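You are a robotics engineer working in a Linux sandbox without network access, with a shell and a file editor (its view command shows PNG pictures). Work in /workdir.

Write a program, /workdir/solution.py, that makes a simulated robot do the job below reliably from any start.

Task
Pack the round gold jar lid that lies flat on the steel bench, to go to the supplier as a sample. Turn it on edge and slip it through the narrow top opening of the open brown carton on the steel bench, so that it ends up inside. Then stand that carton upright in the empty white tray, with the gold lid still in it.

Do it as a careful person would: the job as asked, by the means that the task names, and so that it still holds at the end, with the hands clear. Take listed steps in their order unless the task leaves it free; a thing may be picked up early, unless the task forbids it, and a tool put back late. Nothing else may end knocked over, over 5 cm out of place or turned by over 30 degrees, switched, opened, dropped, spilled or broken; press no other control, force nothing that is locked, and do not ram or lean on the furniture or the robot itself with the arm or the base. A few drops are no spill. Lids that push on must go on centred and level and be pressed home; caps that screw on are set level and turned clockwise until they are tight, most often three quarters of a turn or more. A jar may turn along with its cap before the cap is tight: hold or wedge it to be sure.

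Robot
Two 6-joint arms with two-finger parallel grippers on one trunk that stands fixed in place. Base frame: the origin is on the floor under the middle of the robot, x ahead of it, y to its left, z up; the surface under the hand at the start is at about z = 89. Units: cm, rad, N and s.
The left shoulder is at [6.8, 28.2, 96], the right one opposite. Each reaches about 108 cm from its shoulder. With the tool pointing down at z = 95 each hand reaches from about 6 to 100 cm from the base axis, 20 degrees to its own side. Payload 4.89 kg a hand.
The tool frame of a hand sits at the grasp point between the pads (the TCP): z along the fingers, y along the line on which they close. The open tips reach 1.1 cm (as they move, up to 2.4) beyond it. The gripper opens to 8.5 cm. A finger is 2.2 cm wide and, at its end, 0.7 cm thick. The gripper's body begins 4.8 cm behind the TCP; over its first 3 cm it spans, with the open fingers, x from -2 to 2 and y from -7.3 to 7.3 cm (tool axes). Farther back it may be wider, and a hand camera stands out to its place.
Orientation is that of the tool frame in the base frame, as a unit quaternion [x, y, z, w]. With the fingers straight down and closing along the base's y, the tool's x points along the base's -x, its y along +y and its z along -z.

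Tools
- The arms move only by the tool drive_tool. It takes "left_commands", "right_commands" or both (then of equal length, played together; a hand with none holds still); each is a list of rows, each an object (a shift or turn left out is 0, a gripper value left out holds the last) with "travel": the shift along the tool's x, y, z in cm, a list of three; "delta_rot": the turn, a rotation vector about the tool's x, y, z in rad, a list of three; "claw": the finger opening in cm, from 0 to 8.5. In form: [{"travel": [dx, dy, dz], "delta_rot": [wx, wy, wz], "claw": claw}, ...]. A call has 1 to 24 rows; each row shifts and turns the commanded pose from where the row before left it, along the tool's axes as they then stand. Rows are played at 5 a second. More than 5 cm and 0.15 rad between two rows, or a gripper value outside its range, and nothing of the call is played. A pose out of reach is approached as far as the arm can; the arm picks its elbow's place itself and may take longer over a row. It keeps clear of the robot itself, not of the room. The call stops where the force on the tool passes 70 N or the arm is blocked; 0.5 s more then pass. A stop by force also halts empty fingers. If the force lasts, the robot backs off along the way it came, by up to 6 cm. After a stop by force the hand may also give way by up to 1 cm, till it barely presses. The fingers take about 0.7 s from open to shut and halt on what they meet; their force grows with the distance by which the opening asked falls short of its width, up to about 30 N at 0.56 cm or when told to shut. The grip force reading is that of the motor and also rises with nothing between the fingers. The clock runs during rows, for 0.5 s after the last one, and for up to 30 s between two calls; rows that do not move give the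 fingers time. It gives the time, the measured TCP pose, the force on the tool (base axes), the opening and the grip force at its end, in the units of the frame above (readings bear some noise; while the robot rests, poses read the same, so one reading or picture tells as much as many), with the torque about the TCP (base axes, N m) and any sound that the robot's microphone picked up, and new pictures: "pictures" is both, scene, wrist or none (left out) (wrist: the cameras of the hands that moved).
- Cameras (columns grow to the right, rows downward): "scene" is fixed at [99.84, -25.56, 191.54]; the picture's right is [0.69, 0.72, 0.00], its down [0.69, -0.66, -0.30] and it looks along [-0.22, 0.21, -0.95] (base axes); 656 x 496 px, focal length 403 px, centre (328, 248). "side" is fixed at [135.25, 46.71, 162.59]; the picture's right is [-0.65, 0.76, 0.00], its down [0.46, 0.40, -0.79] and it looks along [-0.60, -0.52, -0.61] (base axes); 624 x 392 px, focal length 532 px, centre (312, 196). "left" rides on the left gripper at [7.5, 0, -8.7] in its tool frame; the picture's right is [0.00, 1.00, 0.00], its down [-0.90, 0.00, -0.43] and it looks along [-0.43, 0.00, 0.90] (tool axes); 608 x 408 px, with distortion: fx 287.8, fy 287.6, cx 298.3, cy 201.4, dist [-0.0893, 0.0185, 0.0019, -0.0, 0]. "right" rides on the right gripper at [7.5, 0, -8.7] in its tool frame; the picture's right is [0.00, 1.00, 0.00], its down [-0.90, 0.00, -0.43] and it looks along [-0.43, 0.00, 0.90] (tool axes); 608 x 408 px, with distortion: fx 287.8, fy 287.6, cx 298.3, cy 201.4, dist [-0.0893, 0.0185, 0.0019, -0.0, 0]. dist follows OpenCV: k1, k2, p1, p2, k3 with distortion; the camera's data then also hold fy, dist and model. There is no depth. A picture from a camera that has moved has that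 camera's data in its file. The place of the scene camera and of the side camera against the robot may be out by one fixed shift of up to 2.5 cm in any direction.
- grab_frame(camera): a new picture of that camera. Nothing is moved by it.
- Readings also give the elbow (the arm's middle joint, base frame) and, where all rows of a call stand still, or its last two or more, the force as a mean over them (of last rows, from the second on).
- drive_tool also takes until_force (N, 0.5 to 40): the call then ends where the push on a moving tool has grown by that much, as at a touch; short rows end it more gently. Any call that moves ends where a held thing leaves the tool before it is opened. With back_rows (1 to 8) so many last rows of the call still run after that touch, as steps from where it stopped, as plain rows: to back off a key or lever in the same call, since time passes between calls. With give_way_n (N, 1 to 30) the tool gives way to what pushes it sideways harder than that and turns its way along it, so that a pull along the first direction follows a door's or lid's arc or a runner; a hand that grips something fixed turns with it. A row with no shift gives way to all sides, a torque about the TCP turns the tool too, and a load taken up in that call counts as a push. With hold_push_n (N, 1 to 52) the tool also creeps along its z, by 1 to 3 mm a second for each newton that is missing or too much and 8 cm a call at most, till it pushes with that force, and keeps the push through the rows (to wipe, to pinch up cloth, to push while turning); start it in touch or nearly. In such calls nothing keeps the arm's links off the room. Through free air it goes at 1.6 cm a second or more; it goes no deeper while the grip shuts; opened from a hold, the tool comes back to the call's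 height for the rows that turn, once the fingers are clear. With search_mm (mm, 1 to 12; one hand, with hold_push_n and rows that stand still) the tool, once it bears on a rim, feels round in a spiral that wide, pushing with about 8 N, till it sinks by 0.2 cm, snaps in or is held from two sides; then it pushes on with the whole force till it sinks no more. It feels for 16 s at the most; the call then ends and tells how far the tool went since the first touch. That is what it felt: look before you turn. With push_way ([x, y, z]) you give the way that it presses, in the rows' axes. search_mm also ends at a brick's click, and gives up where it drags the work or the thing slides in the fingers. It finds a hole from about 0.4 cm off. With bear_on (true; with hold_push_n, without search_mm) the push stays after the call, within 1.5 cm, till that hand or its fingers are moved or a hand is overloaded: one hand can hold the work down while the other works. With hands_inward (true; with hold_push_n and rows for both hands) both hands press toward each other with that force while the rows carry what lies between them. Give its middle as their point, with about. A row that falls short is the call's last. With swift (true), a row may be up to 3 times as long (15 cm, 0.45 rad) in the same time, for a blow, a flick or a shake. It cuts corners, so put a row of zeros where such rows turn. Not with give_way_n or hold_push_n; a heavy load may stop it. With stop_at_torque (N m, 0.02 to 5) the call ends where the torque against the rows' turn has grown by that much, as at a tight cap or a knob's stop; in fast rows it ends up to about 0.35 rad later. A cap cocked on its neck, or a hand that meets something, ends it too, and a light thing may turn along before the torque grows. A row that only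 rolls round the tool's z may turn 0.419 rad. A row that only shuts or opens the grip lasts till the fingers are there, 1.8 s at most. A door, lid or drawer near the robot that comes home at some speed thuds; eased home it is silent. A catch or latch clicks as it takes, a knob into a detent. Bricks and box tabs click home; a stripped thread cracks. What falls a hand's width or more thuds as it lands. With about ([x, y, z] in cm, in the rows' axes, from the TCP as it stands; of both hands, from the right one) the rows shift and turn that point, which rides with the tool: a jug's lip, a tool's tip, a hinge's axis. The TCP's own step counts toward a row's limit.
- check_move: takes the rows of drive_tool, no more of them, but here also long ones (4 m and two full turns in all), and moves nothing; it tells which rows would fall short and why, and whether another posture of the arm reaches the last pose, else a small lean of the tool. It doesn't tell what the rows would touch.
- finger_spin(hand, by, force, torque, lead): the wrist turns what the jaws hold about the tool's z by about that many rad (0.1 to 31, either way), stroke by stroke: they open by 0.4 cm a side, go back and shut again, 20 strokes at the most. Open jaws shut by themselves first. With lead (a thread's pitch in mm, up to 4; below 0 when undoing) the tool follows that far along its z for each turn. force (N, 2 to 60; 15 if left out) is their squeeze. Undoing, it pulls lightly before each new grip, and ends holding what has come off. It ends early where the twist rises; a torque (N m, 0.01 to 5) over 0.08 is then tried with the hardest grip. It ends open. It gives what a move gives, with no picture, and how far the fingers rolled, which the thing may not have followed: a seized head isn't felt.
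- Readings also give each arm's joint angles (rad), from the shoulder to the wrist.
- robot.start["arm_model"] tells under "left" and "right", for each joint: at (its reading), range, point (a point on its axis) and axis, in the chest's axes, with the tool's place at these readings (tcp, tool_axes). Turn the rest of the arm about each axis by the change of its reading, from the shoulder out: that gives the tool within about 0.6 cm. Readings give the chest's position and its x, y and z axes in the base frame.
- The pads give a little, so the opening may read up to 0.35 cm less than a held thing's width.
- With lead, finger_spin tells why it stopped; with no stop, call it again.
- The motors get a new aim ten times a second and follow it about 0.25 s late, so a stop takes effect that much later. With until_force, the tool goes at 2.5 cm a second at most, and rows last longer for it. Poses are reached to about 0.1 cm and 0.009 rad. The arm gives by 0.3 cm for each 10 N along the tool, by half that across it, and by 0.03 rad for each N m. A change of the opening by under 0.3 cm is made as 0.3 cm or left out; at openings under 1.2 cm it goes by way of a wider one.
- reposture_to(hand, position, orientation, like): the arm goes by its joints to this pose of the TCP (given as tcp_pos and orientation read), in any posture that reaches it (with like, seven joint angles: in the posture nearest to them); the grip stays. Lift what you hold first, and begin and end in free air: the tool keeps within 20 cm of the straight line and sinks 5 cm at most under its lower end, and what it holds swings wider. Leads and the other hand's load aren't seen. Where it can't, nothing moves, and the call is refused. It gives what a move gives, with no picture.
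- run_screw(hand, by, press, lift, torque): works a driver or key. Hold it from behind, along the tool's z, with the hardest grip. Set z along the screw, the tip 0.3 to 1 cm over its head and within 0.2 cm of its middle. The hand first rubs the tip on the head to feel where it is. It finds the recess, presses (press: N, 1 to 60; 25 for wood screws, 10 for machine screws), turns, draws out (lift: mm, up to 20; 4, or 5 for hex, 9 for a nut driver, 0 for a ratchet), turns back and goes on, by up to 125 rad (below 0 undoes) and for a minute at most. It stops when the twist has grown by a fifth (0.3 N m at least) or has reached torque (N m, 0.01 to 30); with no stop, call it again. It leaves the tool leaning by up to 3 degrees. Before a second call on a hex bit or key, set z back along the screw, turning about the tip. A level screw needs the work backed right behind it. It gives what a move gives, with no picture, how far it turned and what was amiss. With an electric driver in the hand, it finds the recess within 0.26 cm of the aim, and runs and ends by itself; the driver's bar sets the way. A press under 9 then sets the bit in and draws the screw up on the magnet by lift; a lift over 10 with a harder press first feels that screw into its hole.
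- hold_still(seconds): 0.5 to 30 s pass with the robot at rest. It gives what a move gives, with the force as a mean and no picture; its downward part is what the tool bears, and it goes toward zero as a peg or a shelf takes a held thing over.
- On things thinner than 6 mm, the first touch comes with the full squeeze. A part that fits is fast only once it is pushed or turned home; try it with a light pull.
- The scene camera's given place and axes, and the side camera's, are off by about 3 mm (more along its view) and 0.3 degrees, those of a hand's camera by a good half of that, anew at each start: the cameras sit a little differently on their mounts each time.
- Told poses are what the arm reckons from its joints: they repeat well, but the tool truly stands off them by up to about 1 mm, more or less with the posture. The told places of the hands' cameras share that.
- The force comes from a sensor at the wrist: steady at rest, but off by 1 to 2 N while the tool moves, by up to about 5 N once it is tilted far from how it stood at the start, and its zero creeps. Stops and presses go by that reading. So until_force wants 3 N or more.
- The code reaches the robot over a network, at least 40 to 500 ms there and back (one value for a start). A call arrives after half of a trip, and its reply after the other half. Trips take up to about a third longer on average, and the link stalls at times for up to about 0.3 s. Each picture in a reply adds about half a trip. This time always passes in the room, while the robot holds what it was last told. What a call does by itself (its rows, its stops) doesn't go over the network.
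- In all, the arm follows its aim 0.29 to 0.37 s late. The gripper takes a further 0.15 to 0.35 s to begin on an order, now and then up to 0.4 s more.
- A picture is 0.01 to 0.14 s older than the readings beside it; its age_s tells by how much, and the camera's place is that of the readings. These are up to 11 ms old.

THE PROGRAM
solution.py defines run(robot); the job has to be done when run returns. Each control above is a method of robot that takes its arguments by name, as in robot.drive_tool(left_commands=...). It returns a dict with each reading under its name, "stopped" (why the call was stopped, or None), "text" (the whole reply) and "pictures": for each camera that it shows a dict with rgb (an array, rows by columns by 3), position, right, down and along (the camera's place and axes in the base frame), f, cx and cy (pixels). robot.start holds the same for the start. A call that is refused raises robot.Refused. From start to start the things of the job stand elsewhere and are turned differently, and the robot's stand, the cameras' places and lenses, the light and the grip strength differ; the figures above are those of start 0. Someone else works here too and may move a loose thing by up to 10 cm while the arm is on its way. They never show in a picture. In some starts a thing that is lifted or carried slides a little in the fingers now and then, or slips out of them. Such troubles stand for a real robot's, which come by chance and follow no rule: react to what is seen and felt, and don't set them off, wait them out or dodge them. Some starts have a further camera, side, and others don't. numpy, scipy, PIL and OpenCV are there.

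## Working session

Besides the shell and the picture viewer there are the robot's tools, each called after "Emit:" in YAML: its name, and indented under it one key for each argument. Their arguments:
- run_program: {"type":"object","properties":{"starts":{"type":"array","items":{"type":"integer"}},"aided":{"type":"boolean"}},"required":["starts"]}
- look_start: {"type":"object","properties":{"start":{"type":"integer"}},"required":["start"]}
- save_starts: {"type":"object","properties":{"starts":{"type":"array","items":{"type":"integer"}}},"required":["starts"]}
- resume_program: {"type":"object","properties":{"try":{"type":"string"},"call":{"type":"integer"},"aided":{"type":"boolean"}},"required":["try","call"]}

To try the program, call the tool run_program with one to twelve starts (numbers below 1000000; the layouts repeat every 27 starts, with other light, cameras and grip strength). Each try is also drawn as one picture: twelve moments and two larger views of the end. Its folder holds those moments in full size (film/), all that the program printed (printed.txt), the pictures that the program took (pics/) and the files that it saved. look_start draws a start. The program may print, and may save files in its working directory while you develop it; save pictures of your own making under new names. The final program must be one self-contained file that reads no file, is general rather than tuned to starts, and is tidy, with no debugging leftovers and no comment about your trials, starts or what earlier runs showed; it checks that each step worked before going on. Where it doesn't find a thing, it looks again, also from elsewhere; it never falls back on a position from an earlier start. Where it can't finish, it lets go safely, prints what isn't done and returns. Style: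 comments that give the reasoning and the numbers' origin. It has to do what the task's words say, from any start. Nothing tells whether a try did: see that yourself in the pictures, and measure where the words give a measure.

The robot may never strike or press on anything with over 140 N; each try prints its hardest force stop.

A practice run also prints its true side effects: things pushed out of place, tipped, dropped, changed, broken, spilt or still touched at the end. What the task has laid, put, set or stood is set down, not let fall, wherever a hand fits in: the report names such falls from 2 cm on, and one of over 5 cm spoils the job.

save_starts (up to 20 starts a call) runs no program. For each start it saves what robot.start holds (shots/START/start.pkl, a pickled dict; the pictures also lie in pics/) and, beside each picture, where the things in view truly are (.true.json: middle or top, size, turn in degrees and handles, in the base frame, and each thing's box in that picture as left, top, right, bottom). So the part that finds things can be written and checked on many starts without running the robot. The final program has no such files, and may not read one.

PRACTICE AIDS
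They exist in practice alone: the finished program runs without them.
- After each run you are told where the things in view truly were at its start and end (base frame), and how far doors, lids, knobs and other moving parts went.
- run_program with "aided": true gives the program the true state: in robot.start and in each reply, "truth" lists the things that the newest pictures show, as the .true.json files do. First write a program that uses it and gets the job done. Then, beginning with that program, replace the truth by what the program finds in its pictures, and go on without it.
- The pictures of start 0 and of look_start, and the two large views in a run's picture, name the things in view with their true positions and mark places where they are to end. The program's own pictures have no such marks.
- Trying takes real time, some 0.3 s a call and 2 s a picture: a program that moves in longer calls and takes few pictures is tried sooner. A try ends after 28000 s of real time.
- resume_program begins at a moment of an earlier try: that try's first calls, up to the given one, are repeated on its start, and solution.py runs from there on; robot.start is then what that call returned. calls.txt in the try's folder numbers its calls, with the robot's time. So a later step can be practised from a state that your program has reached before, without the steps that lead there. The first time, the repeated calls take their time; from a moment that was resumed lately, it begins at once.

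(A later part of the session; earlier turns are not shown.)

Emit:
run_program:
  starts: [1,5,9,12,17,20]

```text
start 1: the program ran to its end; ended at 179 s after 99 calls; force stops 0; side effects: none; picture: runs/025_start1/film.png
truly, at the start (base frame, cm): lid middle [70.0, 21.9, 89.7], turned -90.0 degrees; box top [53.8, 11.5, 89.4], turned 84.0 degrees; soap box middle [53.8, 11.5, 94.0], turned 84.0 degrees; white drying tray top [84.5, -10.8, 89.4], turned -86.0 degrees; soap box flap middle [50.3, 11.9, 100.7], turned to 135.0 degrees (shut 0.0, open 135.0); batch card middle [64.0, -31.0, 89.0], turned -87.0 degrees
truly, at the end (base frame, cm): lid middle [84.7, -14.0, 92.2], turned -116.0 degrees; box top [84.4, -14.6, 89.8], turned 64.0 degrees; soap box middle [84.4, -14.6, 94.4], turned 64.0 degrees; white drying tray top [84.5, -10.8, 89.4], turned -86.0 degrees; batch card middle [64.0, -31.0, 89.0], turned -87.0 degrees
truly, parts that move: soap box flap turns from 0 (shut) to 135 (open) degrees: 135 at the start, 135 to 135.1 on the way, 135.1 at the end; eleventh wire peg turns from 0 (shut) to 360 (open) degrees: -0 at the start, -0 to -0 on the way, -0 at the end; tenth wire peg turns from 0 (shut) to 360 (open) degrees: -0 at the start, -0 to -0 on the way, -0 at the end; soap cutter handle turns from 0 (shut) to 74 (open) degrees: 74 at the start, 74 to 74 on the way, 74 at the end; ninth wire peg turns from 0 (shut) to 360 (open) degrees: 0 at the start, 0 to 0 on the way, 0 at the end; eighth wire peg turns from 0 (shut) to 360 (open) degrees: -0 at the start, -0 to -0 on the way, -0 at the end
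Setback: things are not where they should be to take the lid
Setback: the tray has been moved
Done: the lid is in the carton, which stands in the tray.

start 5: the program ran to its end; ended at 141 s after 66 calls; force stops 0; side effects: none; picture: runs/025_start5/film.png
truly, at the start (base frame, cm): lid middle [70.0, 27.3, 89.7], turned -90.0 degrees; box top [63.3, 7.8, 89.4], turned 20.0 degrees; soap box middle [63.3, 7.8, 94.0], turned 20.0 degrees; white drying tray top [89.7, -22.7, 89.4], turned 174.0 degrees; soap box flap middle [62.1, 11.1, 100.7], turned to 135.0 degrees (shut 0.0, open 135.0); batch card middle [64.0, -36.0, 89.0], turned -87.0 degrees; drying tray middle [89.7, -22.7, 90.1], turned 174.0 degrees
truly, at the end (base frame, cm): lid middle [87.0, -23.2, 92.2], turned -165.0 degrees; box top [86.4, -22.5, 89.8], turned 21.0 degrees; soap box middle [86.4, -22.5, 94.4], turned 21.0 degrees; white drying tray top [89.7, -22.7, 89.4], turned 174.0 degrees; batch card middle [64.0, -36.0, 89.0], turned -87.0 degrees
truly, parts that move: soap box flap turns from 0 (shut) to 135 (open) degrees: 135 at the start, 135 to 135 on the way, 135 at the end; soap cutter handle turns from 0 (shut) to 74 (open) degrees: 74 at the start, 74 to 74 on the way, 74 at the end; tenth wire peg turns from 0 (shut) to 360 (open) degrees: -0 at the start, -0 to -0 on the way, -0 at the end; eleventh wire peg turns from 0 (shut) to 360 (open) degrees: -0 at the start, -0 to -0 on the way, -0 at the end; fourth wire peg turns from 0 (shut) to 360 (open) degrees: -0 at the start, -0 to -0 on the way, -0 at the end; third wire peg turns from 0 (shut) to 360 (open) degrees: -0 at the start, -0 to -0 on the way, -0 at the end; second wire peg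 turns from 0 (shut) to 360 (open) degrees: -0 at the start, -0 to -0 on the way, -0 at the end; first wire peg turns from 0 (shut) to 360 (open) degrees: 0 at the start, 0 to 0 on the way, 0 at the end
Done: the lid is in the carton, which stands in the tray.

start 9: the program ran to its end; ended at 421 s after 217 calls; force stops 0; side effects: none; picture: runs/025_start9/film.png
truly, at the start (base frame, cm): lid middle [72.8, 25.0, 89.7], turned -90.0 degrees; box top [71.2, -5.6, 89.4], turned 135.0 degrees; soap box middle [71.2, -5.6, 94.0], turned 135.0 degrees; white drying tray top [100.4, -31.2, 89.4], turned 0.0 degrees; soap box flap middle [68.7, -8.0, 100.7], turned to 135.0 degrees (shut 0.0, open 135.0); batch card middle [64.0, -31.0, 89.0], turned -87.0 degrees
truly, at the end (base frame, cm): lid middle [93.6, -32.6, 92.2], turned 35.0 degrees; box top [93.5, -32.8, 89.8], turned -145.0 degrees; soap box middle [93.5, -32.8, 94.4], turned -145.0 degrees; white drying tray top [100.4, -31.2, 89.4], turned 0.0 degrees; batch card middle [64.0, -31.0, 89.0], turned -87.0 degrees
truly, parts that move: soap box flap turns from 0 (shut) to 135 (open) degrees: 135 at the start, 135 to 135 on the way, 135 at the end; soap cutter handle turns from 0 (shut) to 74 (open) degrees: 74 at the start, 74 to 74 on the way, 74 at the end; eleventh wire peg turns from 0 (shut) to 360 (open) degrees: -0 at the start, -0 to -0 on the way, -0 at the end; ninth wire peg turns from 0 (shut) to 360 (open) degrees: 0 at the start, 0 to 0 on the way, 0 at the end; sixth wire peg turns from 0 (shut) to 360 (open) degrees: 0 at the start, 0 to 0 on the way, 0 at the end; fifth wire peg turns from 0 (shut) to 360 (open) degrees: 0 at the start, 0 to 0 on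 the way, 0 at the end
Setback: things are not where they should be to take the lid
Setback: things are not where they should be to take the lid
Setback: the lid does not stand on edge
Setback: the lid is not between the fingers
Setback: the lid is not between the fingers
Setback: the lid is not between the fingers
Setback: the lid is not between the fingers
Done: the lid is in the carton, which stands in the tray.

start 12: the program ran to its end; ended at 201 s after 118 calls; force stops 0; side effects: none; picture: runs/025_start12/film.png
truly, at the start (base frame, cm): lid middle [75.0, 20.4, 89.7], turned -90.0 degrees; box top [58.4, -14.9, 89.4], turned 87.0 degrees; soap box middle [58.4, -14.9, 94.0], turned 87.0 degrees; white drying tray top [82.4, -4.5, 89.4], turned 12.0 degrees; soap box flap middle [54.9, -14.7, 100.7], turned to 135.0 degrees (shut 0.0, open 135.0); batch card middle [69.0, -41.0, 89.0], turned -87.0 degrees; drying tray middle [82.4, -4.5, 90.1], turned 12.0 degrees
truly, at the end (base frame, cm): lid middle [79.0, -5.1, 92.2], turned -54.0 degrees; box top [79.3, -5.3, 89.8], turned 126.0 degrees; soap box middle [79.3, -5.3, 94.4], turned 126.0 degrees; white drying tray top [82.4, -4.5, 89.4], turned 12.0 degrees; batch card middle [69.0, -41.0, 89.0], turned -87.0 degrees
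truly, parts that move: soap box flap turns from 0 (shut) to 135 (open) degrees: 135 at the start, 135 to 135 on the way, 135 at the end; soap cutter handle turns from 0 (shut) to 74 (open) degrees: 74 at the start, 74 to 74 on the way, 74 at the end; eleventh wire peg turns from 0 (shut) to 360 (open) degrees: -0 at the start, -0 to -0 on the way, -0 at the end; tenth wire peg turns from 0 (shut) to 360 (open) degrees: -0 at the start, -0 to -0 on the way, -0 at the end; ninth wire peg turns from 0 (shut) to 360 (open) degrees: 0 at the start, 0 to 0 on the way, 0 at the end; eighth wire peg turns from 0 (shut) to 360 (open) degrees: -0 at the start, -0 to -0 on the way, -0 at the end; seventh wire peg turns from 0 (shut) to 360 (open) degrees: -0 at the start, -0 to -0 on the way, -0 at the end; sixth wire peg turns from 0 (shut) to 360 (open) degrees: 0 at the start, 0 to 0 on the way, 0 at the end
Setback: the lid is not between the fingers
Setback: the tray has been moved
Done: the lid is in the carton, which stands in the tray.

start 17: the program ran to its end; ended at 170 s after 90 calls; force stops 0; side effects: none; picture: runs/025_start17/film.png
truly, at the start (base frame, cm): lid middle [65.0, 32.1, 89.7], turned -90.0 degrees; box top [63.5, 14.5, 89.4], turned 124.0 degrees; soap box middle [63.5, 14.5, 94.0], turned 124.0 degrees; white drying tray top [75.4, -11.9, 89.4], turned -89.0 degrees; soap box flap middle [60.6, 12.6, 100.7], turned to 135.0 degrees (shut 0.0, open 135.0); batch card middle [59.0, -31.0, 89.0], turned -87.0 degrees; drying tray middle [75.4, -11.9, 90.1], turned -89.0 degrees
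truly, at the end (base frame, cm): lid middle [74.8, -9.9, 92.2], turned -16.0 degrees; box top [75.4, -9.3, 89.8], turned 164.0 degrees; soap box middle [75.4, -9.3, 94.4], turned 164.0 degrees; white drying tray top [75.4, -11.9, 89.4], turned -90.0 degrees; batch card middle [59.0, -31.0, 89.0], turned -87.0 degrees; soap cutter handle middle [91.4, 55.0, 104.9], turned to 74.0 degrees (shut 0.0, open 74.0)
truly, parts that move: soap box flap turns from 0 (shut) to 135 (open) degrees: 135 at the start, 135 to 135 on the way, 135 at the end; soap cutter handle turns from 0 (shut) to 74 (open) degrees: 74 at the start, 74 to 74 on the way, 74 at the end; eleventh wire peg turns from 0 (shut) to 360 (open) degrees: -0 at the start, -0 to -0 on the way, -0 at the end; tenth wire peg turns from 0 (shut) to 360 (open) degrees: -0 at the start, -0 to -0 on the way, -0 at the end; ninth wire peg turns from 0 (shut) to 360 (open) degrees: 0 at the start, 0 to 0 on the way, 0 at the end; eighth wire peg turns from 0 (shut) to 360 (open) degrees: -0 at the start, -0 to -0 on the way, -0 at the end; sixth wire peg turns from 0 (shut) to 360 (open) degrees: 0 at the start, 0 to 0 on the way, 0 at the end
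Setback: things are not where they should be to take the lid
Setback: things are not where they should be to take the lid
Done: the lid is in the carton, which stands in the tray.

start 20: the program ran to its end; ended at 172 s after 94 calls; force stops 0; side effects: none; picture: runs/025_start20/film.png
truly, at the start (base frame, cm): lid middle [70.0, 29.6, 89.7], turned -90.0 degrees; box top [52.9, -0.7, 89.4], turned -157.0 degrees; soap box middle [52.9, -0.7, 94.0], turned -157.0 degrees; white drying tray top [87.6, -21.8, 89.4], turned 52.0 degrees; soap box flap middle [54.3, -3.9, 100.7], turned to 135.0 degrees (shut 0.0, open 135.0); batch card middle [64.0, -31.0, 89.0], turned -87.0 degrees
truly, at the end (base frame, cm): lid middle [85.7, -25.9, 92.2], turned 62.0 degrees; box top [85.4, -24.6, 89.8], turned -118.0 degrees; soap box middle [85.4, -24.6, 94.4], turned -118.0 degrees; white drying tray top [87.6, -21.8, 89.4], turned 52.0 degrees; batch card middle [64.0, -31.0, 89.0], turned -87.0 degrees
truly, parts that move: soap box flap turns from 0 (shut) to 135 (open) degrees: 135 at the start, 135 to 135.1 on the way, 135.1 at the end; eleventh wire peg turns from 0 (shut) to 360 (open) degrees: -0 at the start, -0 to -0 on the way, -0 at the end; tenth wire peg turns from 0 (shut) to 360 (open) degrees: -0 at the start, -0 to -0 on the way, -0 at the end; soap cutter handle turns from 0 (shut) to 74 (open) degrees: 74 at the start, 74 to 74 on the way, 74 at the end; fourth wire peg turns from 0 (shut) to 360 (open) degrees: -0 at the start, -0 to -0 on the way, -0 at the end; fifth wire peg turns from 0 (shut) to 360 (open) degrees: 0 at the start, 0 to 0 on the way, 0 at the end
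Setback: things are not where they should be to take the lid
Setback: the tray has been moved
Done: the lid is in the carton, which stands in the tray.
```

```bash
cd /workdir && ls && cat build.sh && python3 t_ev.py '025*' | head -80
```

```text
base.py
build.sh
carve.npz
carve.py
carve2.py
cut3.py
cut4.py
cut5.py
cutR.pkl
cutfiles.pkl
cutsel.pkl
cutter.npy
data.py
exp1.py
exp2.py
exp3.py
final.py
gold.pkl
held.txt
kin.py
lg.sh
lib.py
lidc.pkl
m.py
mont.py
old
old_final.py
ov.py
pic.py
pics
piv.pkl
runs
sag.py
shots
shw.py
sm.py
solution.py
src
src_bak1
src_bak2
src_bak3
start0
t1.py
t10.py
t11.py
t12.py
t13.py
t14.py
t15.py
t16.py
t17.py
t18.py
t2.py
t3.py
t4.py
t5.py
t6.py
t7.py
t8.py
t9.py
t_all.py
t_all_old.py
t_cov.py
t_cs.py
t_dark.py
t_drop.py
t_ev.py
t_gin.py
t_gm.py
t_gold.py
t_held.py
t_held2.py
t_held3.py
t_ik.py
t_in.py
t_last.py
t_mv.py
t_plan.py
t_plan2.py
t_see.py
t_stand.py
t_stand2.py
t_tr.py
tab.py
v
#!/bin/bash
cd /workdir; cat src/a_head.py src/b_see.py src/c_move.py src/d_job.py > final.py
if [ "$1" = dev ]; then cat final.py src/z_dev.py > solution.py; elif [ "$1" = final ]; then cp final.py solution.py; fi
025_1 low o4.72 g28 | DEEP o4.67 g28
025_12 low o4.68 g22 | DEEP o4.68 g21 OUT#33 +4s h7 d2.0 | low o4.72 g18 | DEEP o4.68 g22
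025_17 low o4.71 g23 | DEEP o4.67 g22>o4.64 g22
025_20 low o4.68 g20 | DEEP o4.68 g20
025_5 low o4.72 g36>o4.68 g35 | DEEP o4.64 g37>o4.68 g36 moved[-0.14, 0.03, 2.35]-16 moved[-0.24, 0.01, 2.57]-14 moved[-0.27, 0.03, 2.43]-15 moved[-0.32, 0.01, 2.46]-12
025_9 low o4.68 g23 | toppled | low o4.68 g22 | DEEP o4.68 g23 OUT#83 +6s h16 d14.0 | low o4.68 g25 | low o4.73 g23 | DEEP o4.63 g22 OUT#136 +6s h19 d6.0 | low o4.73 g24 OUT#156 +6s h6 d5.0 | low o4.68 g22 | DEEP o4.68 g23
```

```bash
cd /workdir && cat src/a_head.py src/b_see.py
```

```text
"""Slip the gold lid into the open carton, then stand the carton in the white tray.

The lid is taken by its rim with the hand lying low, so that one swing of the
wrist stands it on edge.  It is taken anew from above, set into the mouth and let
go.  The carton is then carried by its two narrow walls.

Things are found by laying their known outlines over the edges in the pictures,
and are looked at again just before each touch, as they may have been moved.
A look into the carton decides on each step, so after a slip the work goes on
from where the lid has come to rest.

Lengths are in cm and angles in rad, in the base frame unless said otherwise.
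"""
import itertools
from functools import partial
from types import SimpleNamespace

import cv2
import numpy as np
from scipy.optimize import least_squares
from scipy.spatial import Delaunay, cKDTree
from scipy.spatial.transform import Rotation

UP = np.array([0.0, 0.0, 1.0])

# Measures of the things of the job.
BENCH = 89.0
LID_RADIUS, LID_HEIGHT = 2.35, 1.5
CARTON_HALF = (3.62, 1.83)          # half length and half width of the card as it shows
CARTON_HEIGHT = 10.0
FLAP_TIP = (4.57, 2.7)              # out from the mouth's middle and up: 3.7 long, at 45 degrees
TAB_TIP = (3.77, 3.4)               # the tuck tab, 1.1 long, is folded back towards the mouth
TRAY_HALF = (16.3, 11.3)            # to the middle of the rim
TRAY_RIM, TRAY_FLOOR = 2.2, 0.4     # heights over the bench
# The part of the bench where a hand can work; the fixed clutter begins behind it.
WORK_X, WORK_Y = (42.0, 102.0), (-56.0, 56.0)


class Setback(Exception):
    """A step did not work out; the job goes on from a new look at the bench."""


def length(v):
    return np.linalg.norm(v, axis=-1)


def unit(v):
    return v / length(v)[..., None]


def heading(angle):
    """The level unit vector at this angle from the base's x."""
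    return np.stack([np.cos(angle), np.sin(angle), np.zeros_like(angle)], -1)


def wrapped(angle):
    return (angle + np.pi) % (2 * np.pi) - np.pi


def grid(*axes):
    """All combinations of the values given for each coordinate, one in a row."""
    return np.stack(np.meshgrid(*axes, indexing="ij"), -1).reshape(-1, len(axes))


def first(results):
    return next((r for r in results if r is not None), None)


# ---------------------------------------------------------------- seeing

# A thing counts as found from these mean edge strengths along its outline. One in plain view
# gives 0.5 to 0.7, and the steel's reflections give 0.1 to 0.2.
LID_FIT, CARTON_FIT, TRAY_FIT = 0.38, 0.3, 0.5
CUTTER_FIT = 0.4    # the share of its frame that has to show teal; fingers may hide a third
GOLDEN = 0.18       # half of the lid's score for gold
MOVED = 13.0        # how far from its last place a thing is sought: 10, and the cameras' doubt


class View:
    """One picture, freed of lens distortion and colour cast, with its edges and colours."""

    TURNS = 12      # edge directions, 15 degrees apart

    def __init__(self, picture):
        rgb = np.ascontiguousarray(picture["rgb"])
        lens = np.array([[picture["f"], 0, picture["cx"]],
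                         [0, picture.get("fy", picture["f"]), picture["cy"]], [0, 0, 1]])
        if "dist" in picture:
            rgb = cv2.undistort(rgb, lens, np.array(picture["dist"], float))
        self.position = np.array(picture["position"], float)
        # Only the hand cameras have a distortion; the fixed ones may stand 2.5 cm off their given place.
        self.doubt = 0.3 if "dist" in picture else 2.5
        self.matrix = lens @ np.array([picture["right"], picture["down"], picture["along"]])
        self.focal = picture["f"]
        self.size = rgb.shape[1::-1]
        rgb = self.balanced(cv2.GaussianBlur(rgb.astype(np.float32), (0, 0), 0.7))
        hue, saturation, self.bright = np.moveaxis(cv2.cvtColor(rgb / 255, cv2.COLOR_RGB2HSV), -1, 0)
        # Kraft card keeps a hue of 28 to 35 degrees and a saturation over 0.4 in any light.
        self.brown = ((hue > 22) & (hue < 42) & (saturation > 0.33)).astype(np.float32)
        self.teal = (hue > 140) & (hue < 185) & (saturation > 0.25) & (self.bright > 0.15)
        self.pale = ((saturation < 0.2) & (self.bright > 0.4)).astype(np.float32)
        # Gold lacks blue, while its red and green are alike: it scores about 0.35. The factor makes
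        # card score 0, so in logarithms light that has come by way of the card changes nothing.
        red, green, blue = np.moveaxis(np.log(rgb + 10), -1, 0)
        self.gold = green - blue - 1.35 * np.abs(red - green)
        self.edges = self.edge_maps(rgb)

    @staticmethod
    def balanced(rgb):
        """The steel and the tray are grey, which tells the cast. Burnt-out pixels have none."""
        some = rgb[::3, ::3].reshape(-1, 3)
        high, low = some.max(1), some.min(1)
        grey = some[(high > 70) & (high < 240) & (low > 0.55 * high)]
        if len(grey) < 100:
            return rgb
        cast = np.median(grey / grey.mean(1, keepdims=True), 0)
        share = np.clip((255 - rgb.max(2, keepdims=True)) / 30, 0, 1)
        return rgb / (1 + share * (cast - 1))

    def edge_maps(self, rgb):
        """For each direction, from 0 to 1: how much more the colour changes across it than along.

        The change is taken from the structure tensor, so a thin line counts as a step does.
        6 grey levels a pixel give one half: well over the grain and the blurred reflections.
        In deep shade, as under a hand, all contrasts shrink with the light, and 2 will do.
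        """
        dx = cv2.Sobel(rgb, cv2.CV_32F, 1, 0, scale=1 / 8)
        dy = cv2.Sobel(rgb, cv2.CV_32F, 0, 1, scale=1 / 8)
        xx, xy, yy = (cv2.GaussianBlur((a * b).mean(2), (0, 0), 0.8)
                      for a, b in ((dx, dx), (dx, dy), (dy, dy)))
        angles = np.arange(self.TURNS, dtype=np.float32)[:, None, None] * np.pi / self.TURNS
        sin, cos = np.sin(angles), np.cos(angles)
        across = np.sqrt(np.maximum(sin * sin * xx - 2 * sin * cos * xy + cos * cos * yy, 0))
        excess = np.maximum(across - 1.5 * np.roll(across, self.TURNS // 2, 0), 0)
        return excess / (excess + np.clip(0.06 * cv2.GaussianBlur(rgb.mean(2), (0, 0), 4), 2, 6))

    def disregard(self, balls):
        """What these balls hide is to count half way between being there and not being there."""
        hidden = np.zeros(self.brown.shape, np.uint8)
        depths = (balls[:, :3] - self.position) @ self.matrix[2]
        for ball, depth in zip(balls[depths > 4], depths[depths > 4]):
            middle = np.rint(self.pixel(ball[:3])).astype(int).tolist()
            cv2.circle(hidden, middle, round(ball[3] * self.focal / depth), 1, -1)
        self.brown[hidden > 0] = 0.5
        self.edges[:, hidden > 0] = 0.3

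    def pixel(self, points):
        seen = (points - self.position) @ self.matrix.T
        return seen[..., :2] / np.maximum(seen[..., 2:], 1e-3)

    def on_level(self, pixel, z):
        """The point at height z that this pixel shows."""
        ray = np.linalg.solve(self.matrix, [*pixel, 1.0])
        return self.position + ray * (z - self.position[2]) / min(ray[2], -1e-3)

    def read(self, image, points, layer=None):
        """The image's values at these points of the room; 0 outside the picture."""
        u, v = np.moveaxis(np.rint(self.pixel(points)).astype(int), -1, 0)
        inside = (u >= 0) & (u < self.size[0]) & (v >= 0) & (v < self.size[1])
        where = (v * inside, u * inside)
        return image[where if layer is None else (layer, *where)] * inside

    def shows(self, points):
        return self.read(self.bright >= 0, points)

    def on_edges(self, points, tangents, edges=None):
        """The edge strength at points of an outline, in the outline's direction there."""
        way = self.pixel(points + 0.1 * tangents) - self.pixel(points)
        layer = np.rint(np.arctan2(way[..., 1], way[..., 0]) * self.TURNS / np.pi).astype(int)
        return self.read(self.edges if edges is None else edges, points, layer % self.TURNS)

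    def widened(self, image, slack, place):
        """The image's high values spread by as much as `slack` cm cover at that place."""
        reach = int(np.ceil(slack * self.focal / length(place - self.position)))
        return cv2.dilate(image, cv2.getStructuringElement(cv2.MORPH_ELLIPSE, (2 * reach + 1,) * 2))

    def widened_edges(self, slack, place):
        """The edges for a rough search in steps of twice the slack."""
        return np.array([self.widened(layer, slack, place) for layer in self.edges])


def placed(points, poses, shift=True):
    """Model points at each of the poses (x, y, z, yaw, pitch about the model's x)."""
    axes = Rotation.from_euler("ZX", poses[:, 3:]).as_matrix()
    return points @ axes.transpose(0, 2, 1) + shift * poses[:, None, :3]


def outline(segments, spacing):
    """Evenly spaced points on the segments, and the segments' directions at them."""
    points, tangents = [], []
    for a, b in np.array(segments, float):
        count = max(1, round(np.linalg.norm(b - a) / spacing))
        points += [a + (b - a) * (i + 0.5) / count for i in range(count)]
        tangents += [unit(b - a)] * count
    return np.array(points), np.array(tangents)


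def climb(score, pose, steps, rounds=4):
    """Go to the best of the neighbouring poses until none is better, with ever halved steps."""
    offsets = grid(*[(0, -s, s) if s else (0,) for s in steps])
    for _ in range(rounds):
        for _ in range(6):
            scores = score(pose + offsets)
            pose = pose + offsets[scores.argmax()]
            if scores.argmax() == 0:
                break
        offsets = offsets / 2
    return pose, scores.max()


def best_of(rated):
    """The thing with the highest rating over 0, from pairs of rating and thing; else None."""
    return max([(0, None), *rated], key=lambda pair: pair[0])[1]


def in_work_area(place):
    return WORK_X[0] < place[0] < WORK_X[1] and WORK_Y[0] < place[1] < WORK_Y[1]


def patches(view, mask, height, least_area, near=None):
    """The places of the mask's three largest patches, taken to lie at this height over the bench."""
    mask = cv2.morphologyEx(mask.astype(np.uint8), cv2.MORPH_OPEN, np.ones((3, 3)))
    _, _, stats, middles = cv2.connectedComponentsWithStats(mask)
    spots = []
    for stat, middle in zip(stats[1:], middles[1:]):
        spot = view.on_level(middle, BENCH + height)
        area = stat[cv2.CC_STAT_AREA] * (length(spot - view.position) / view.focal) ** 2
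        if area > least_area and in_work_area(spot) and (near is None or length((spot - near)[:2]) < MOVED + 5):
            spots.append((area, spot))
    return [spot for _, spot in sorted(spots, key=lambda s: -s[0])[:3]]


def circle(count):
    """Unit radii and tangents round a level circle."""
    angles = np.arange(count) * 2 * np.pi / count
    return heading(angles), heading(angles + np.pi / 2)


def gold_near(view, middle, radii):
    """How much more golden a disc is than its surroundings, at the most golden of three rings.

    In a lamp's reflection the lid's face burns out, and only its rounded edge stays golden.
    """
    rings = [view.read(view.gold, middle + radii * LID_RADIUS * r) for r in (0.5, 0.85, 0.97, 1.5)]
    return max(ring.mean() for ring in rings[:3]) - max(np.median(rings[3]), 0)


def find_lid(views, near=None):
    """The middle of the flat lying lid's foot, or None: a golden circle of the lid's size."""
    top = BENCH + LID_HEIGHT - 0.1
    radii, tangents = circle(32)
    ring = radii * (LID_RADIUS - 0.05)
    if near is None:
        area = grid(np.arange(*WORK_X, 0.5), np.arange(*WORK_Y, 0.5), [top])
    else:
        area = grid(*[np.arange(c - MOVED, c + MOVED, 0.4) for c in near[:2]], [top])
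    found = []
    for view in views:
        spots = area[view.shows(area)]
        if not len(spots):
            continue
        wide = view.widened_edges(0.2, spots[length(spots - view.position).argmin()])
        rough = view.on_edges(spots[:, None] + ring[::2], tangents[::2], wide).mean(1)
        for _ in range(6):
            spot = spots[rough.argmax()]
            rough[length(spots - spot) < LID_RADIUS] = 0
            spot, fit = climb(lambda s: view.on_edges(s[:, None] + ring, tangents).mean(1),
                              spot, (0.2, 0.2, 0), 3)
            gold = gold_near(view, spot, radii)
            # Round things that are not golden reach a fit of 0.6, so the edge alone must not do.
            rating = fit + 1.3 * min(gold, 0.3)
            if rating > 0.66 and gold > 0.05:
                found.append((rating - 0.04 * view.doubt, np.append(spot[:2], BENCH)))
    return best_of(found)


def standing_fit(view, poses, edges=None):
    """How well lids on edge fit at these poses: the middle, and the yaw of the face that shows.

    The edge of that face shows all round, and of the far edge the top.
    """
    radii, tangents = circle(40)
    top = radii[:, 1] > 0.5
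    points = np.vstack([radii * 2.3 + UP * 0.72, radii[top] * LID_RADIUS - UP * 0.72])
    tangents = np.vstack([tangents, tangents[top]])
    poses = np.column_stack([poses + (0, 0, 0, np.pi / 2), np.full(len(poses), np.pi / 2)])
    return view.on_edges(placed(points, poses), placed(tangents, poses, False), edges).mean(1)


def find_lid_on_edge(view, foot, yaw):
    """Where along its axis the lid stands that was put on edge at this foot, or None.

    It may have rolled against a finger; that is left out, since the shutting jaws roll it back.
    """
    # From so near, the 0.2 by which the camera may sit off its place has to be allowed for in height too.
    shifts = grid(np.arange(-1.5, 1.55, 0.1), np.arange(-0.7, 0.75, 0.1), np.arange(-0.3, 0.35, 0.1))
    middles = foot + LID_RADIUS * UP + shifts @ [heading(yaw), heading(yaw + np.pi / 2), UP]
    poses = np.column_stack([middles, np.full(len(middles), yaw)])
    fits = standing_fit(view, poses, view.widened_edges(0.05, foot))
    return foot + shifts[fits.argmax(), 0] * heading(yaw) if fits.max() > LID_FIT else None


def find_standing_lid(view):
    """The foot and the yaw of a lid that has fallen and come to rest on edge, or None."""
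    found = []
    for spot in patches(view, view.gold > GOLDEN, LID_RADIUS, 3):
        poses = grid(*[np.arange(c - 2, c + 2.1, 0.25) for c in spot[:2]], spot[2:], np.radians(range(0, 360, 10)))
        rough = standing_fit(view, poses, view.widened_edges(0.15, spot))
        pose, fit = climb(partial(standing_fit, view), poses[rough.argmax()], (0.1, 0.1, 0.1, 0.08), 3)
        found.append(((fit > LID_FIT) * fit, (np.append(pose[:2], BENCH), pose[3])))
    return best_of(found)


def find_any_lid(views, tray, near=None):
    """The lid's foot, or None; and its yaw if it stands on edge, else None."""
    foot, yaw = find_lid(views, near), None
    if foot is None:
        foot, yaw = first(map(find_standing_lid, views)) or (None, None)
    return None if foot is None else np.append(foot[:2], floor_at(foot, tray)), yaw


def find_held_lid(view, pose):
    """How the lid sits in a hand at this pose, or None: its middle in the tool's frame, and the
    hand's pitch at which it is upright. The jaws leave it free to turn only about their line.

    The golden patch's reach in 24 directions is matched. That fits two tilts nearly alike,
    mirrored about the line of sight; the edge of the face that shows tells them apart.
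    """
    mask = cv2.morphologyEx((view.gold > GOLDEN).astype(np.uint8), cv2.MORPH_OPEN, np.ones((3, 3)))
    count, labels, stats, _ = cv2.connectedComponentsWithStats(mask)
    if count < 2:
        return None
    ways = circle(24)[0][:, :2]
    reach = (np.argwhere(labels == 1 + stats[1:, cv2.CC_STAT_AREA].argmax())[:, ::-1] @ ways.T).max(0)
    radii, tangents = circle(72)
    faces = np.array([radii * LID_RADIUS + UP * side * 0.72 for side in (1, -1)])

    def in_room(points, seat, shift=True):
        lid = [*(pose[:3] + tool_axes(pose) @ seat[:3]), pose[3] + np.pi / 2, np.pi / 2 - pose[4] + seat[3]]
        return placed(points.reshape(-1, 3), np.array([lid]), shift)[0].reshape(points.shape)

    def misfit(seat):
        return (view.pixel(in_room(faces, seat)) @ ways.T).max((0, 1)) - reach

    found = []
    for upright in np.radians(range(-90, 90, 30)):
        seat = least_squares(misfit, (0, 0, 0.5, upright), loss="soft_l1").x
        face = min(in_room(faces, seat), key=lambda face: length(face.mean(0) - view.position))
        edge, off = view.on_edges(face, in_room(tangents, seat, False)).mean(), np.abs(misfit(seat)).mean()
        # In plain view it fits within 1.5 px; partly behind the flap it is off by 3 or more.
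        if off < 2 and edge > 0.2 and length(seat[:3]) < 2 * LID_RADIUS:
            found.append((1 + edge - 0.2 * off, (seat[:3], wrapped(2 * seat[3]) / 2)))
    return best_of(found)


class Carton:
    """A pose of the carton: its mouth's middle, its yaw and its pitch about the long side.

    In the carton's own axes x runs along the mouth, y towards the flap and z up.
    """

    A, B = CARTON_HALF
    # Each panel as a corner and two sides: four walls, mouth, flap and tab. The mouth counts
    # as hiding what lies behind it, since the inside is too dark to show its edges.
    PANELS = np.array([
        [(-A, -B, 0), (2 * A, 0, 0), (0, 0, -CARTON_HEIGHT)],
        [(-A, B, 0), (2 * A, 0, 0), (0, 0, -CARTON_HEIGHT)],
        [(-A, -B, 0), (0, 2 * B, 0), (0, 0, -CARTON_HEIGHT)],
        [(A, -B, 0), (0, 2 * B, 0), (0, 0, -CARTON_HEIGHT)],
        [(-A, -B, 0), (2 * A, 0, 0), (0, 2 * B, 0)],
        [(-A, B, 0), (2 * A, 0, 0), (0, FLAP_TIP[0] - B, FLAP_TIP[1])],
        [(0.2 - A, *FLAP_TIP), (2 * A - 0.4, 0, 0), (0, *np.subtract(TAB_TIP, FLAP_TIP))]])
    CORNER, SIDE_1, SIDE_2 = PANELS.transpose(1, 0, 2)
    EDGE, TANGENT = outline(
        [(c + s, c + s + t) for c, a, b in PANELS[:2] for s, t in ((0, b), (a, b))]
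        + [(c + s, c + s + a) for c, a, b in PANELS[:4] for s in (0, b)]
        + [(c + s, c + s + t) for c, a, b in PANELS[5:] for s, t in ((0, b), (a, b), (b, a))], 0.7)
    SKIN = np.array([c + i * a + j * b for c, a, b in PANELS
                     for i, j in grid(np.linspace(0, 1, 5), np.linspace(0, 1, 5))])
    FINE_SKIN = np.array([c + i * a + j * b for c, a, b in PANELS
                          for i, j in grid(np.linspace(0, 1, 9), np.linspace(0, 1, 13))])
    MOUTH = grid(np.linspace(-2.6, 2.6, 5), (-0.9, 0, 0.9), [0])
    FLAP = grid(np.linspace(-2.6, 2.6, 5), (0.3, 0.55, 0.8), [0]) @ [
        (1, 0, 0), SIDE_2[5], (0, 0, 0)] + (0, B, 0)

    def __init__(self, pose):
        self.pose = np.array(pose, float)
        self.mouth = self.pose[:3]
        self.axes = Rotation.from_euler("ZX", self.pose[3:]).as_matrix()
        self.back = heading(self.pose[3] + np.pi / 2)

    def skin(self):
        return self.FINE_SKIN @ self.axes.T + self.mouth

    def hides(self, points, eye):
        """Which of these points, in the carton's axes, lie behind a panel as seen from the eye."""
        ray = (eye - self.mouth) @ self.axes - points
        normal = np.cross(self.SIDE_1, self.SIDE_2)
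        offset = points[:, None] - self.CORNER
        share = -(offset * normal).sum(2) / (ray @ normal.T + 1e-9)
        hit = offset + share[..., None] * ray[:, None]
        a, b = ((hit * side).sum(2) / (side * side).sum(1) for side in (self.SIDE_1, self.SIDE_2))
        return ((share > 1e-3) & (share < 1) & (a > 0) & (a < 1) & (b > 0) & (b < 1)).any(1)

    def scorer(self, view, edges=None):
        """A function that rates poses near this one by the share of outline that lies on edges."""
        free = ~self.hides(self.EDGE, view.position)
        points, tangents = self.EDGE[free], self.TANGENT[free]
        return lambda poses: view.on_edges(placed(points, poses), placed(tangents, poses, False),
                                           edges).mean(1)

    def brown_share(self, view, poses):
        return view.read(view.brown, placed(self.SKIN[::2] * 0.9, poses)).mean(1)

    def colour(self, view, poses):
        """From 0 to 0.5: the carton's place is brown, and its mouth is darker than its flap."""
        mouth, flap = (view.read(view.bright, placed(p, poses)).mean(1) for p in (self.MOUTH, self.FLAP))
        darker = np.clip(2 * (flap - mouth) / (flap + mouth + 0.01), 0, 1)
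        return 0.35 * self.brown_share(view, poses) + 0.15 * darker

    def gold_at_mouth(self, view):
        """The area, in cm2, of the golden patches that reach into the mouth, and the lid's foot if
        it lies on top; else None. From above it shows 4 to 8 on the carton's floor, 17 on its rim.
        """
        x, y = np.meshgrid(np.arange(-6, 6, 0.05), np.arange(-5, 5, 0.05))
        points = self.mouth + np.dstack([x, y, 0 * x]) @ self.axes.T
        golden = view.read(view.gold, points + UP * LID_HEIGHT / 2) > GOLDEN
        labels = cv2.connectedComponents(golden.astype(np.uint8))[1]
        points = points[np.isin(labels, labels[golden & (np.abs(x) < 3) & (np.abs(y) < 1.4)])]
        area = len(points) * 0.05 ** 2
        return area, (points.min(0) + points.max(0)) / 2 if area > 11 else None

    def refined(self, view, bonus=0.0):
        """The best fit near this pose, after its rating; the rating is 0 if it is no carton."""
        pose, fit = climb(self.scorer(view), self.pose, (0.2, 0.2, 0, 0.04, 0))
        likely = fit + bonus > CARTON_FIT and self.brown_share(view, pose[None])[0] > 0.5
        return likely * (fit + self.colour(view, pose[None])[0] + bonus), Carton(pose)


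def find_carton(view, tray, last=None):
    """The upright carton, or None. Every yaw is tried round each brown patch near its last place."""
    # Where the hand hides the flap, the carton fits both ways round; then it stands as it stood.
    found = [last.refined(view, 0.1)] if last else []
    # Even from straight above the carton covers 45 cm2; a third of that will do.
    for spot in patches(view, view.brown, 8, 15, last.mouth if last else None):
        wide = view.widened_edges(0.3, spot)
        shifts = grid(np.arange(-5.4, 5.5, 0.6), np.arange(-5.4, 5.5, 0.6), [0], [0], [0])
        rough = []
        for yaw in np.radians(np.arange(0, 360, 10)):
            guess = Carton([*spot[:2], floor_at(spot, tray) + CARTON_HEIGHT, yaw, 0])
            poses = guess.pose + shifts
            colour = guess.colour(view, poses)
            poses, colour = poses[np.argsort(-colour)[:120]], -np.sort(-colour)[:120]
            scores = guess.scorer(view, wide)(poses) + colour
            rough.append((scores.max(), poses[scores.argmax()]))
        found += [Carton(pose).refined(view) for _, pose in sorted(rough, key=lambda r: -r[0])[:5]]
    return best_of(found)


class Tray:
    """A pose of the tray: the middle of its rim, and its yaw."""

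    A, B = TRAY_HALF
    # The straight parts of the rim; its corners are rounded with about 2 cm.
    EDGE, TANGENT = outline([[(2 - A, B, 0), (A - 2, B, 0)], [(2 - A, -B, 0), (A - 2, -B, 0)],
                             [(A, 2 - B, 0), (A, B - 2, 0)], [(-A, 2 - B, 0), (-A, B - 2, 0)]], 1.5)
    FLOOR = grid(np.linspace(-13, 13, 6), np.linspace(-8, 8, 4), [TRAY_FLOOR - TRAY_RIM])

    def __init__(self, pose):
        self.pose = np.array(pose, float)
        self.middle = self.pose[:3]
        self.axes = Rotation.from_euler("Z", self.pose[3]).as_matrix()

    def rim(self):
        return self.EDGE @ self.axes.T + self.middle

    def depth_inside(self, points):
        """How far inside the rim these points lie, seen from above; below 0 outside."""
        return (TRAY_HALF - np.abs((points - self.middle) @ self.axes)[..., :2]).min(-1)


def find_tray(view, last=None, within=MOVED, least_fit=TRAY_FIT):
    """The tray, or None: a pale rectangle of its size, of which an arm may hide a part."""
    def score(poses, edges=None, every=1):
        return view.on_edges(placed(Tray.EDGE[::every], poses),
                             placed(Tray.TANGENT[::every], poses, False), edges).mean(1)

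    def refined(pose, bonus=0.0):
        pose, fit = climb(score, pose, (0.4, 0.4, 0, 0.02, 0), 3)
        return (fit > least_fit) * (fit + bonus), Tray(pose)

    top = [BENCH + TRAY_RIM - 0.1]
    if last is None:
        spots = grid(np.arange(WORK_X[0] + 8, WORK_X[1] + 12, 1.2), np.arange(*WORK_Y, 1.2), top, [0], [0])
    else:
        spots = grid(*[np.arange(c - within, c + within, 1.0) for c in last.middle[:2]], top, [0], [0])
    wide = view.widened_edges(0.6, np.median(spots[:, :3], 0))
    rough = []
    for yaw in np.radians(np.arange(0, 180, 5)):
        poses = spots + (0, 0, 0, yaw, 0)
        poses = poses[view.read(view.pale, placed(Tray.FLOOR, poses)).mean(1) > 0.35]
        if len(poses):
            scores = score(poses, wide, 2)
            rough.append((scores.max(), poses[scores.argmax()]))
    found = [refined(pose) for _, pose in sorted(rough, key=lambda r: -r[0])[:4]]
    return best_of(found + ([refined(last.pose, 0.1)] if last else []))


def floor_at(place, tray):
    """The height of what a thing stands on at this place."""
    return BENCH + (TRAY_FLOOR if tray and tray.depth_inside(place) > 0 else 0)


class Cutter:
    """The teal soap cutter, whose raised frame overhangs the bench near the lid.

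    Its axes start on the bench under the middle of its hinge. Two arches of 2.3 cm tube, 34 apart,
    bulge towards the robot; they are joined by the hinge, the wires' bar and the handle.
    """

    ARCH = [(0, 4.1), (-7, 6.7), (-12.5, 9.3), (-15.5, 14), (-15.8, 19), (-13.5, 23), (-8, 25), (4.5, 22.2)]
    FRAME = outline([[(a[0], y, a[1]), (b[0], y, b[1])]
                     for a, b in [*zip(ARCH, ARCH[1:]), ((-1.5, 25), (0, 29.3))] for y in (-17, 17)]
                    + [[(x, -17, z), (x, 17, z)] for x, z in ((0, 2), (3.3, 22), (0, 29.3))], 1.2)[0]
    # Its bed and the soap loaves to its right, 9 high, begin at the hinge's line.
    BLOCK = grid(np.arange(-2, 16, 2.5), np.arange(-52, 21, 2.5), np.arange(0, 11, 2.5))
    SKIN = np.vstack([(FRAME[:, None] + 1.3 * np.vstack([np.eye(3), -np.eye(3)])).reshape(-1, 3), BLOCK])

    def __init__(self, pose):
        self.pose = np.array(pose, float)

    def skin(self):
        return placed(self.SKIN, self.pose[None])[0]


def find_cutter(views):
    """The cutter, or None: the place at which the most of its frame shows teal."""
    spots = grid(np.arange(WORK_X[0], WORK_X[1] + 20, 1.5), np.arange(-75, 75, 1.5), [BENCH], [0], [0])
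    found = []
    for view in views:
        if view.teal.any():
            place = view.on_level(np.argwhere(view.teal).mean(0)[::-1], BENCH + 15)
            wide = view.widened(view.teal.astype(np.uint8), 0.5, place)
            rough = view.read(wide, placed(Cutter.FRAME[::3], spots)).mean(1)
            # Blurred, the mask is highest on the tubes' middle lines.
            soft = cv2.GaussianBlur(view.teal.astype(np.float32), (0, 0), 3)
            pose, fit = climb(lambda poses: view.read(soft, placed(Cutter.FRAME, poses)).mean(1),
                              spots[rough.argmax()], (0.8, 0.8, 0, 0.02, 0), 3)
            found.append(((fit > CUTTER_FIT) * (fit - 0.08 * view.doubt), Cutter(pose)))
    return best_of(found)
```

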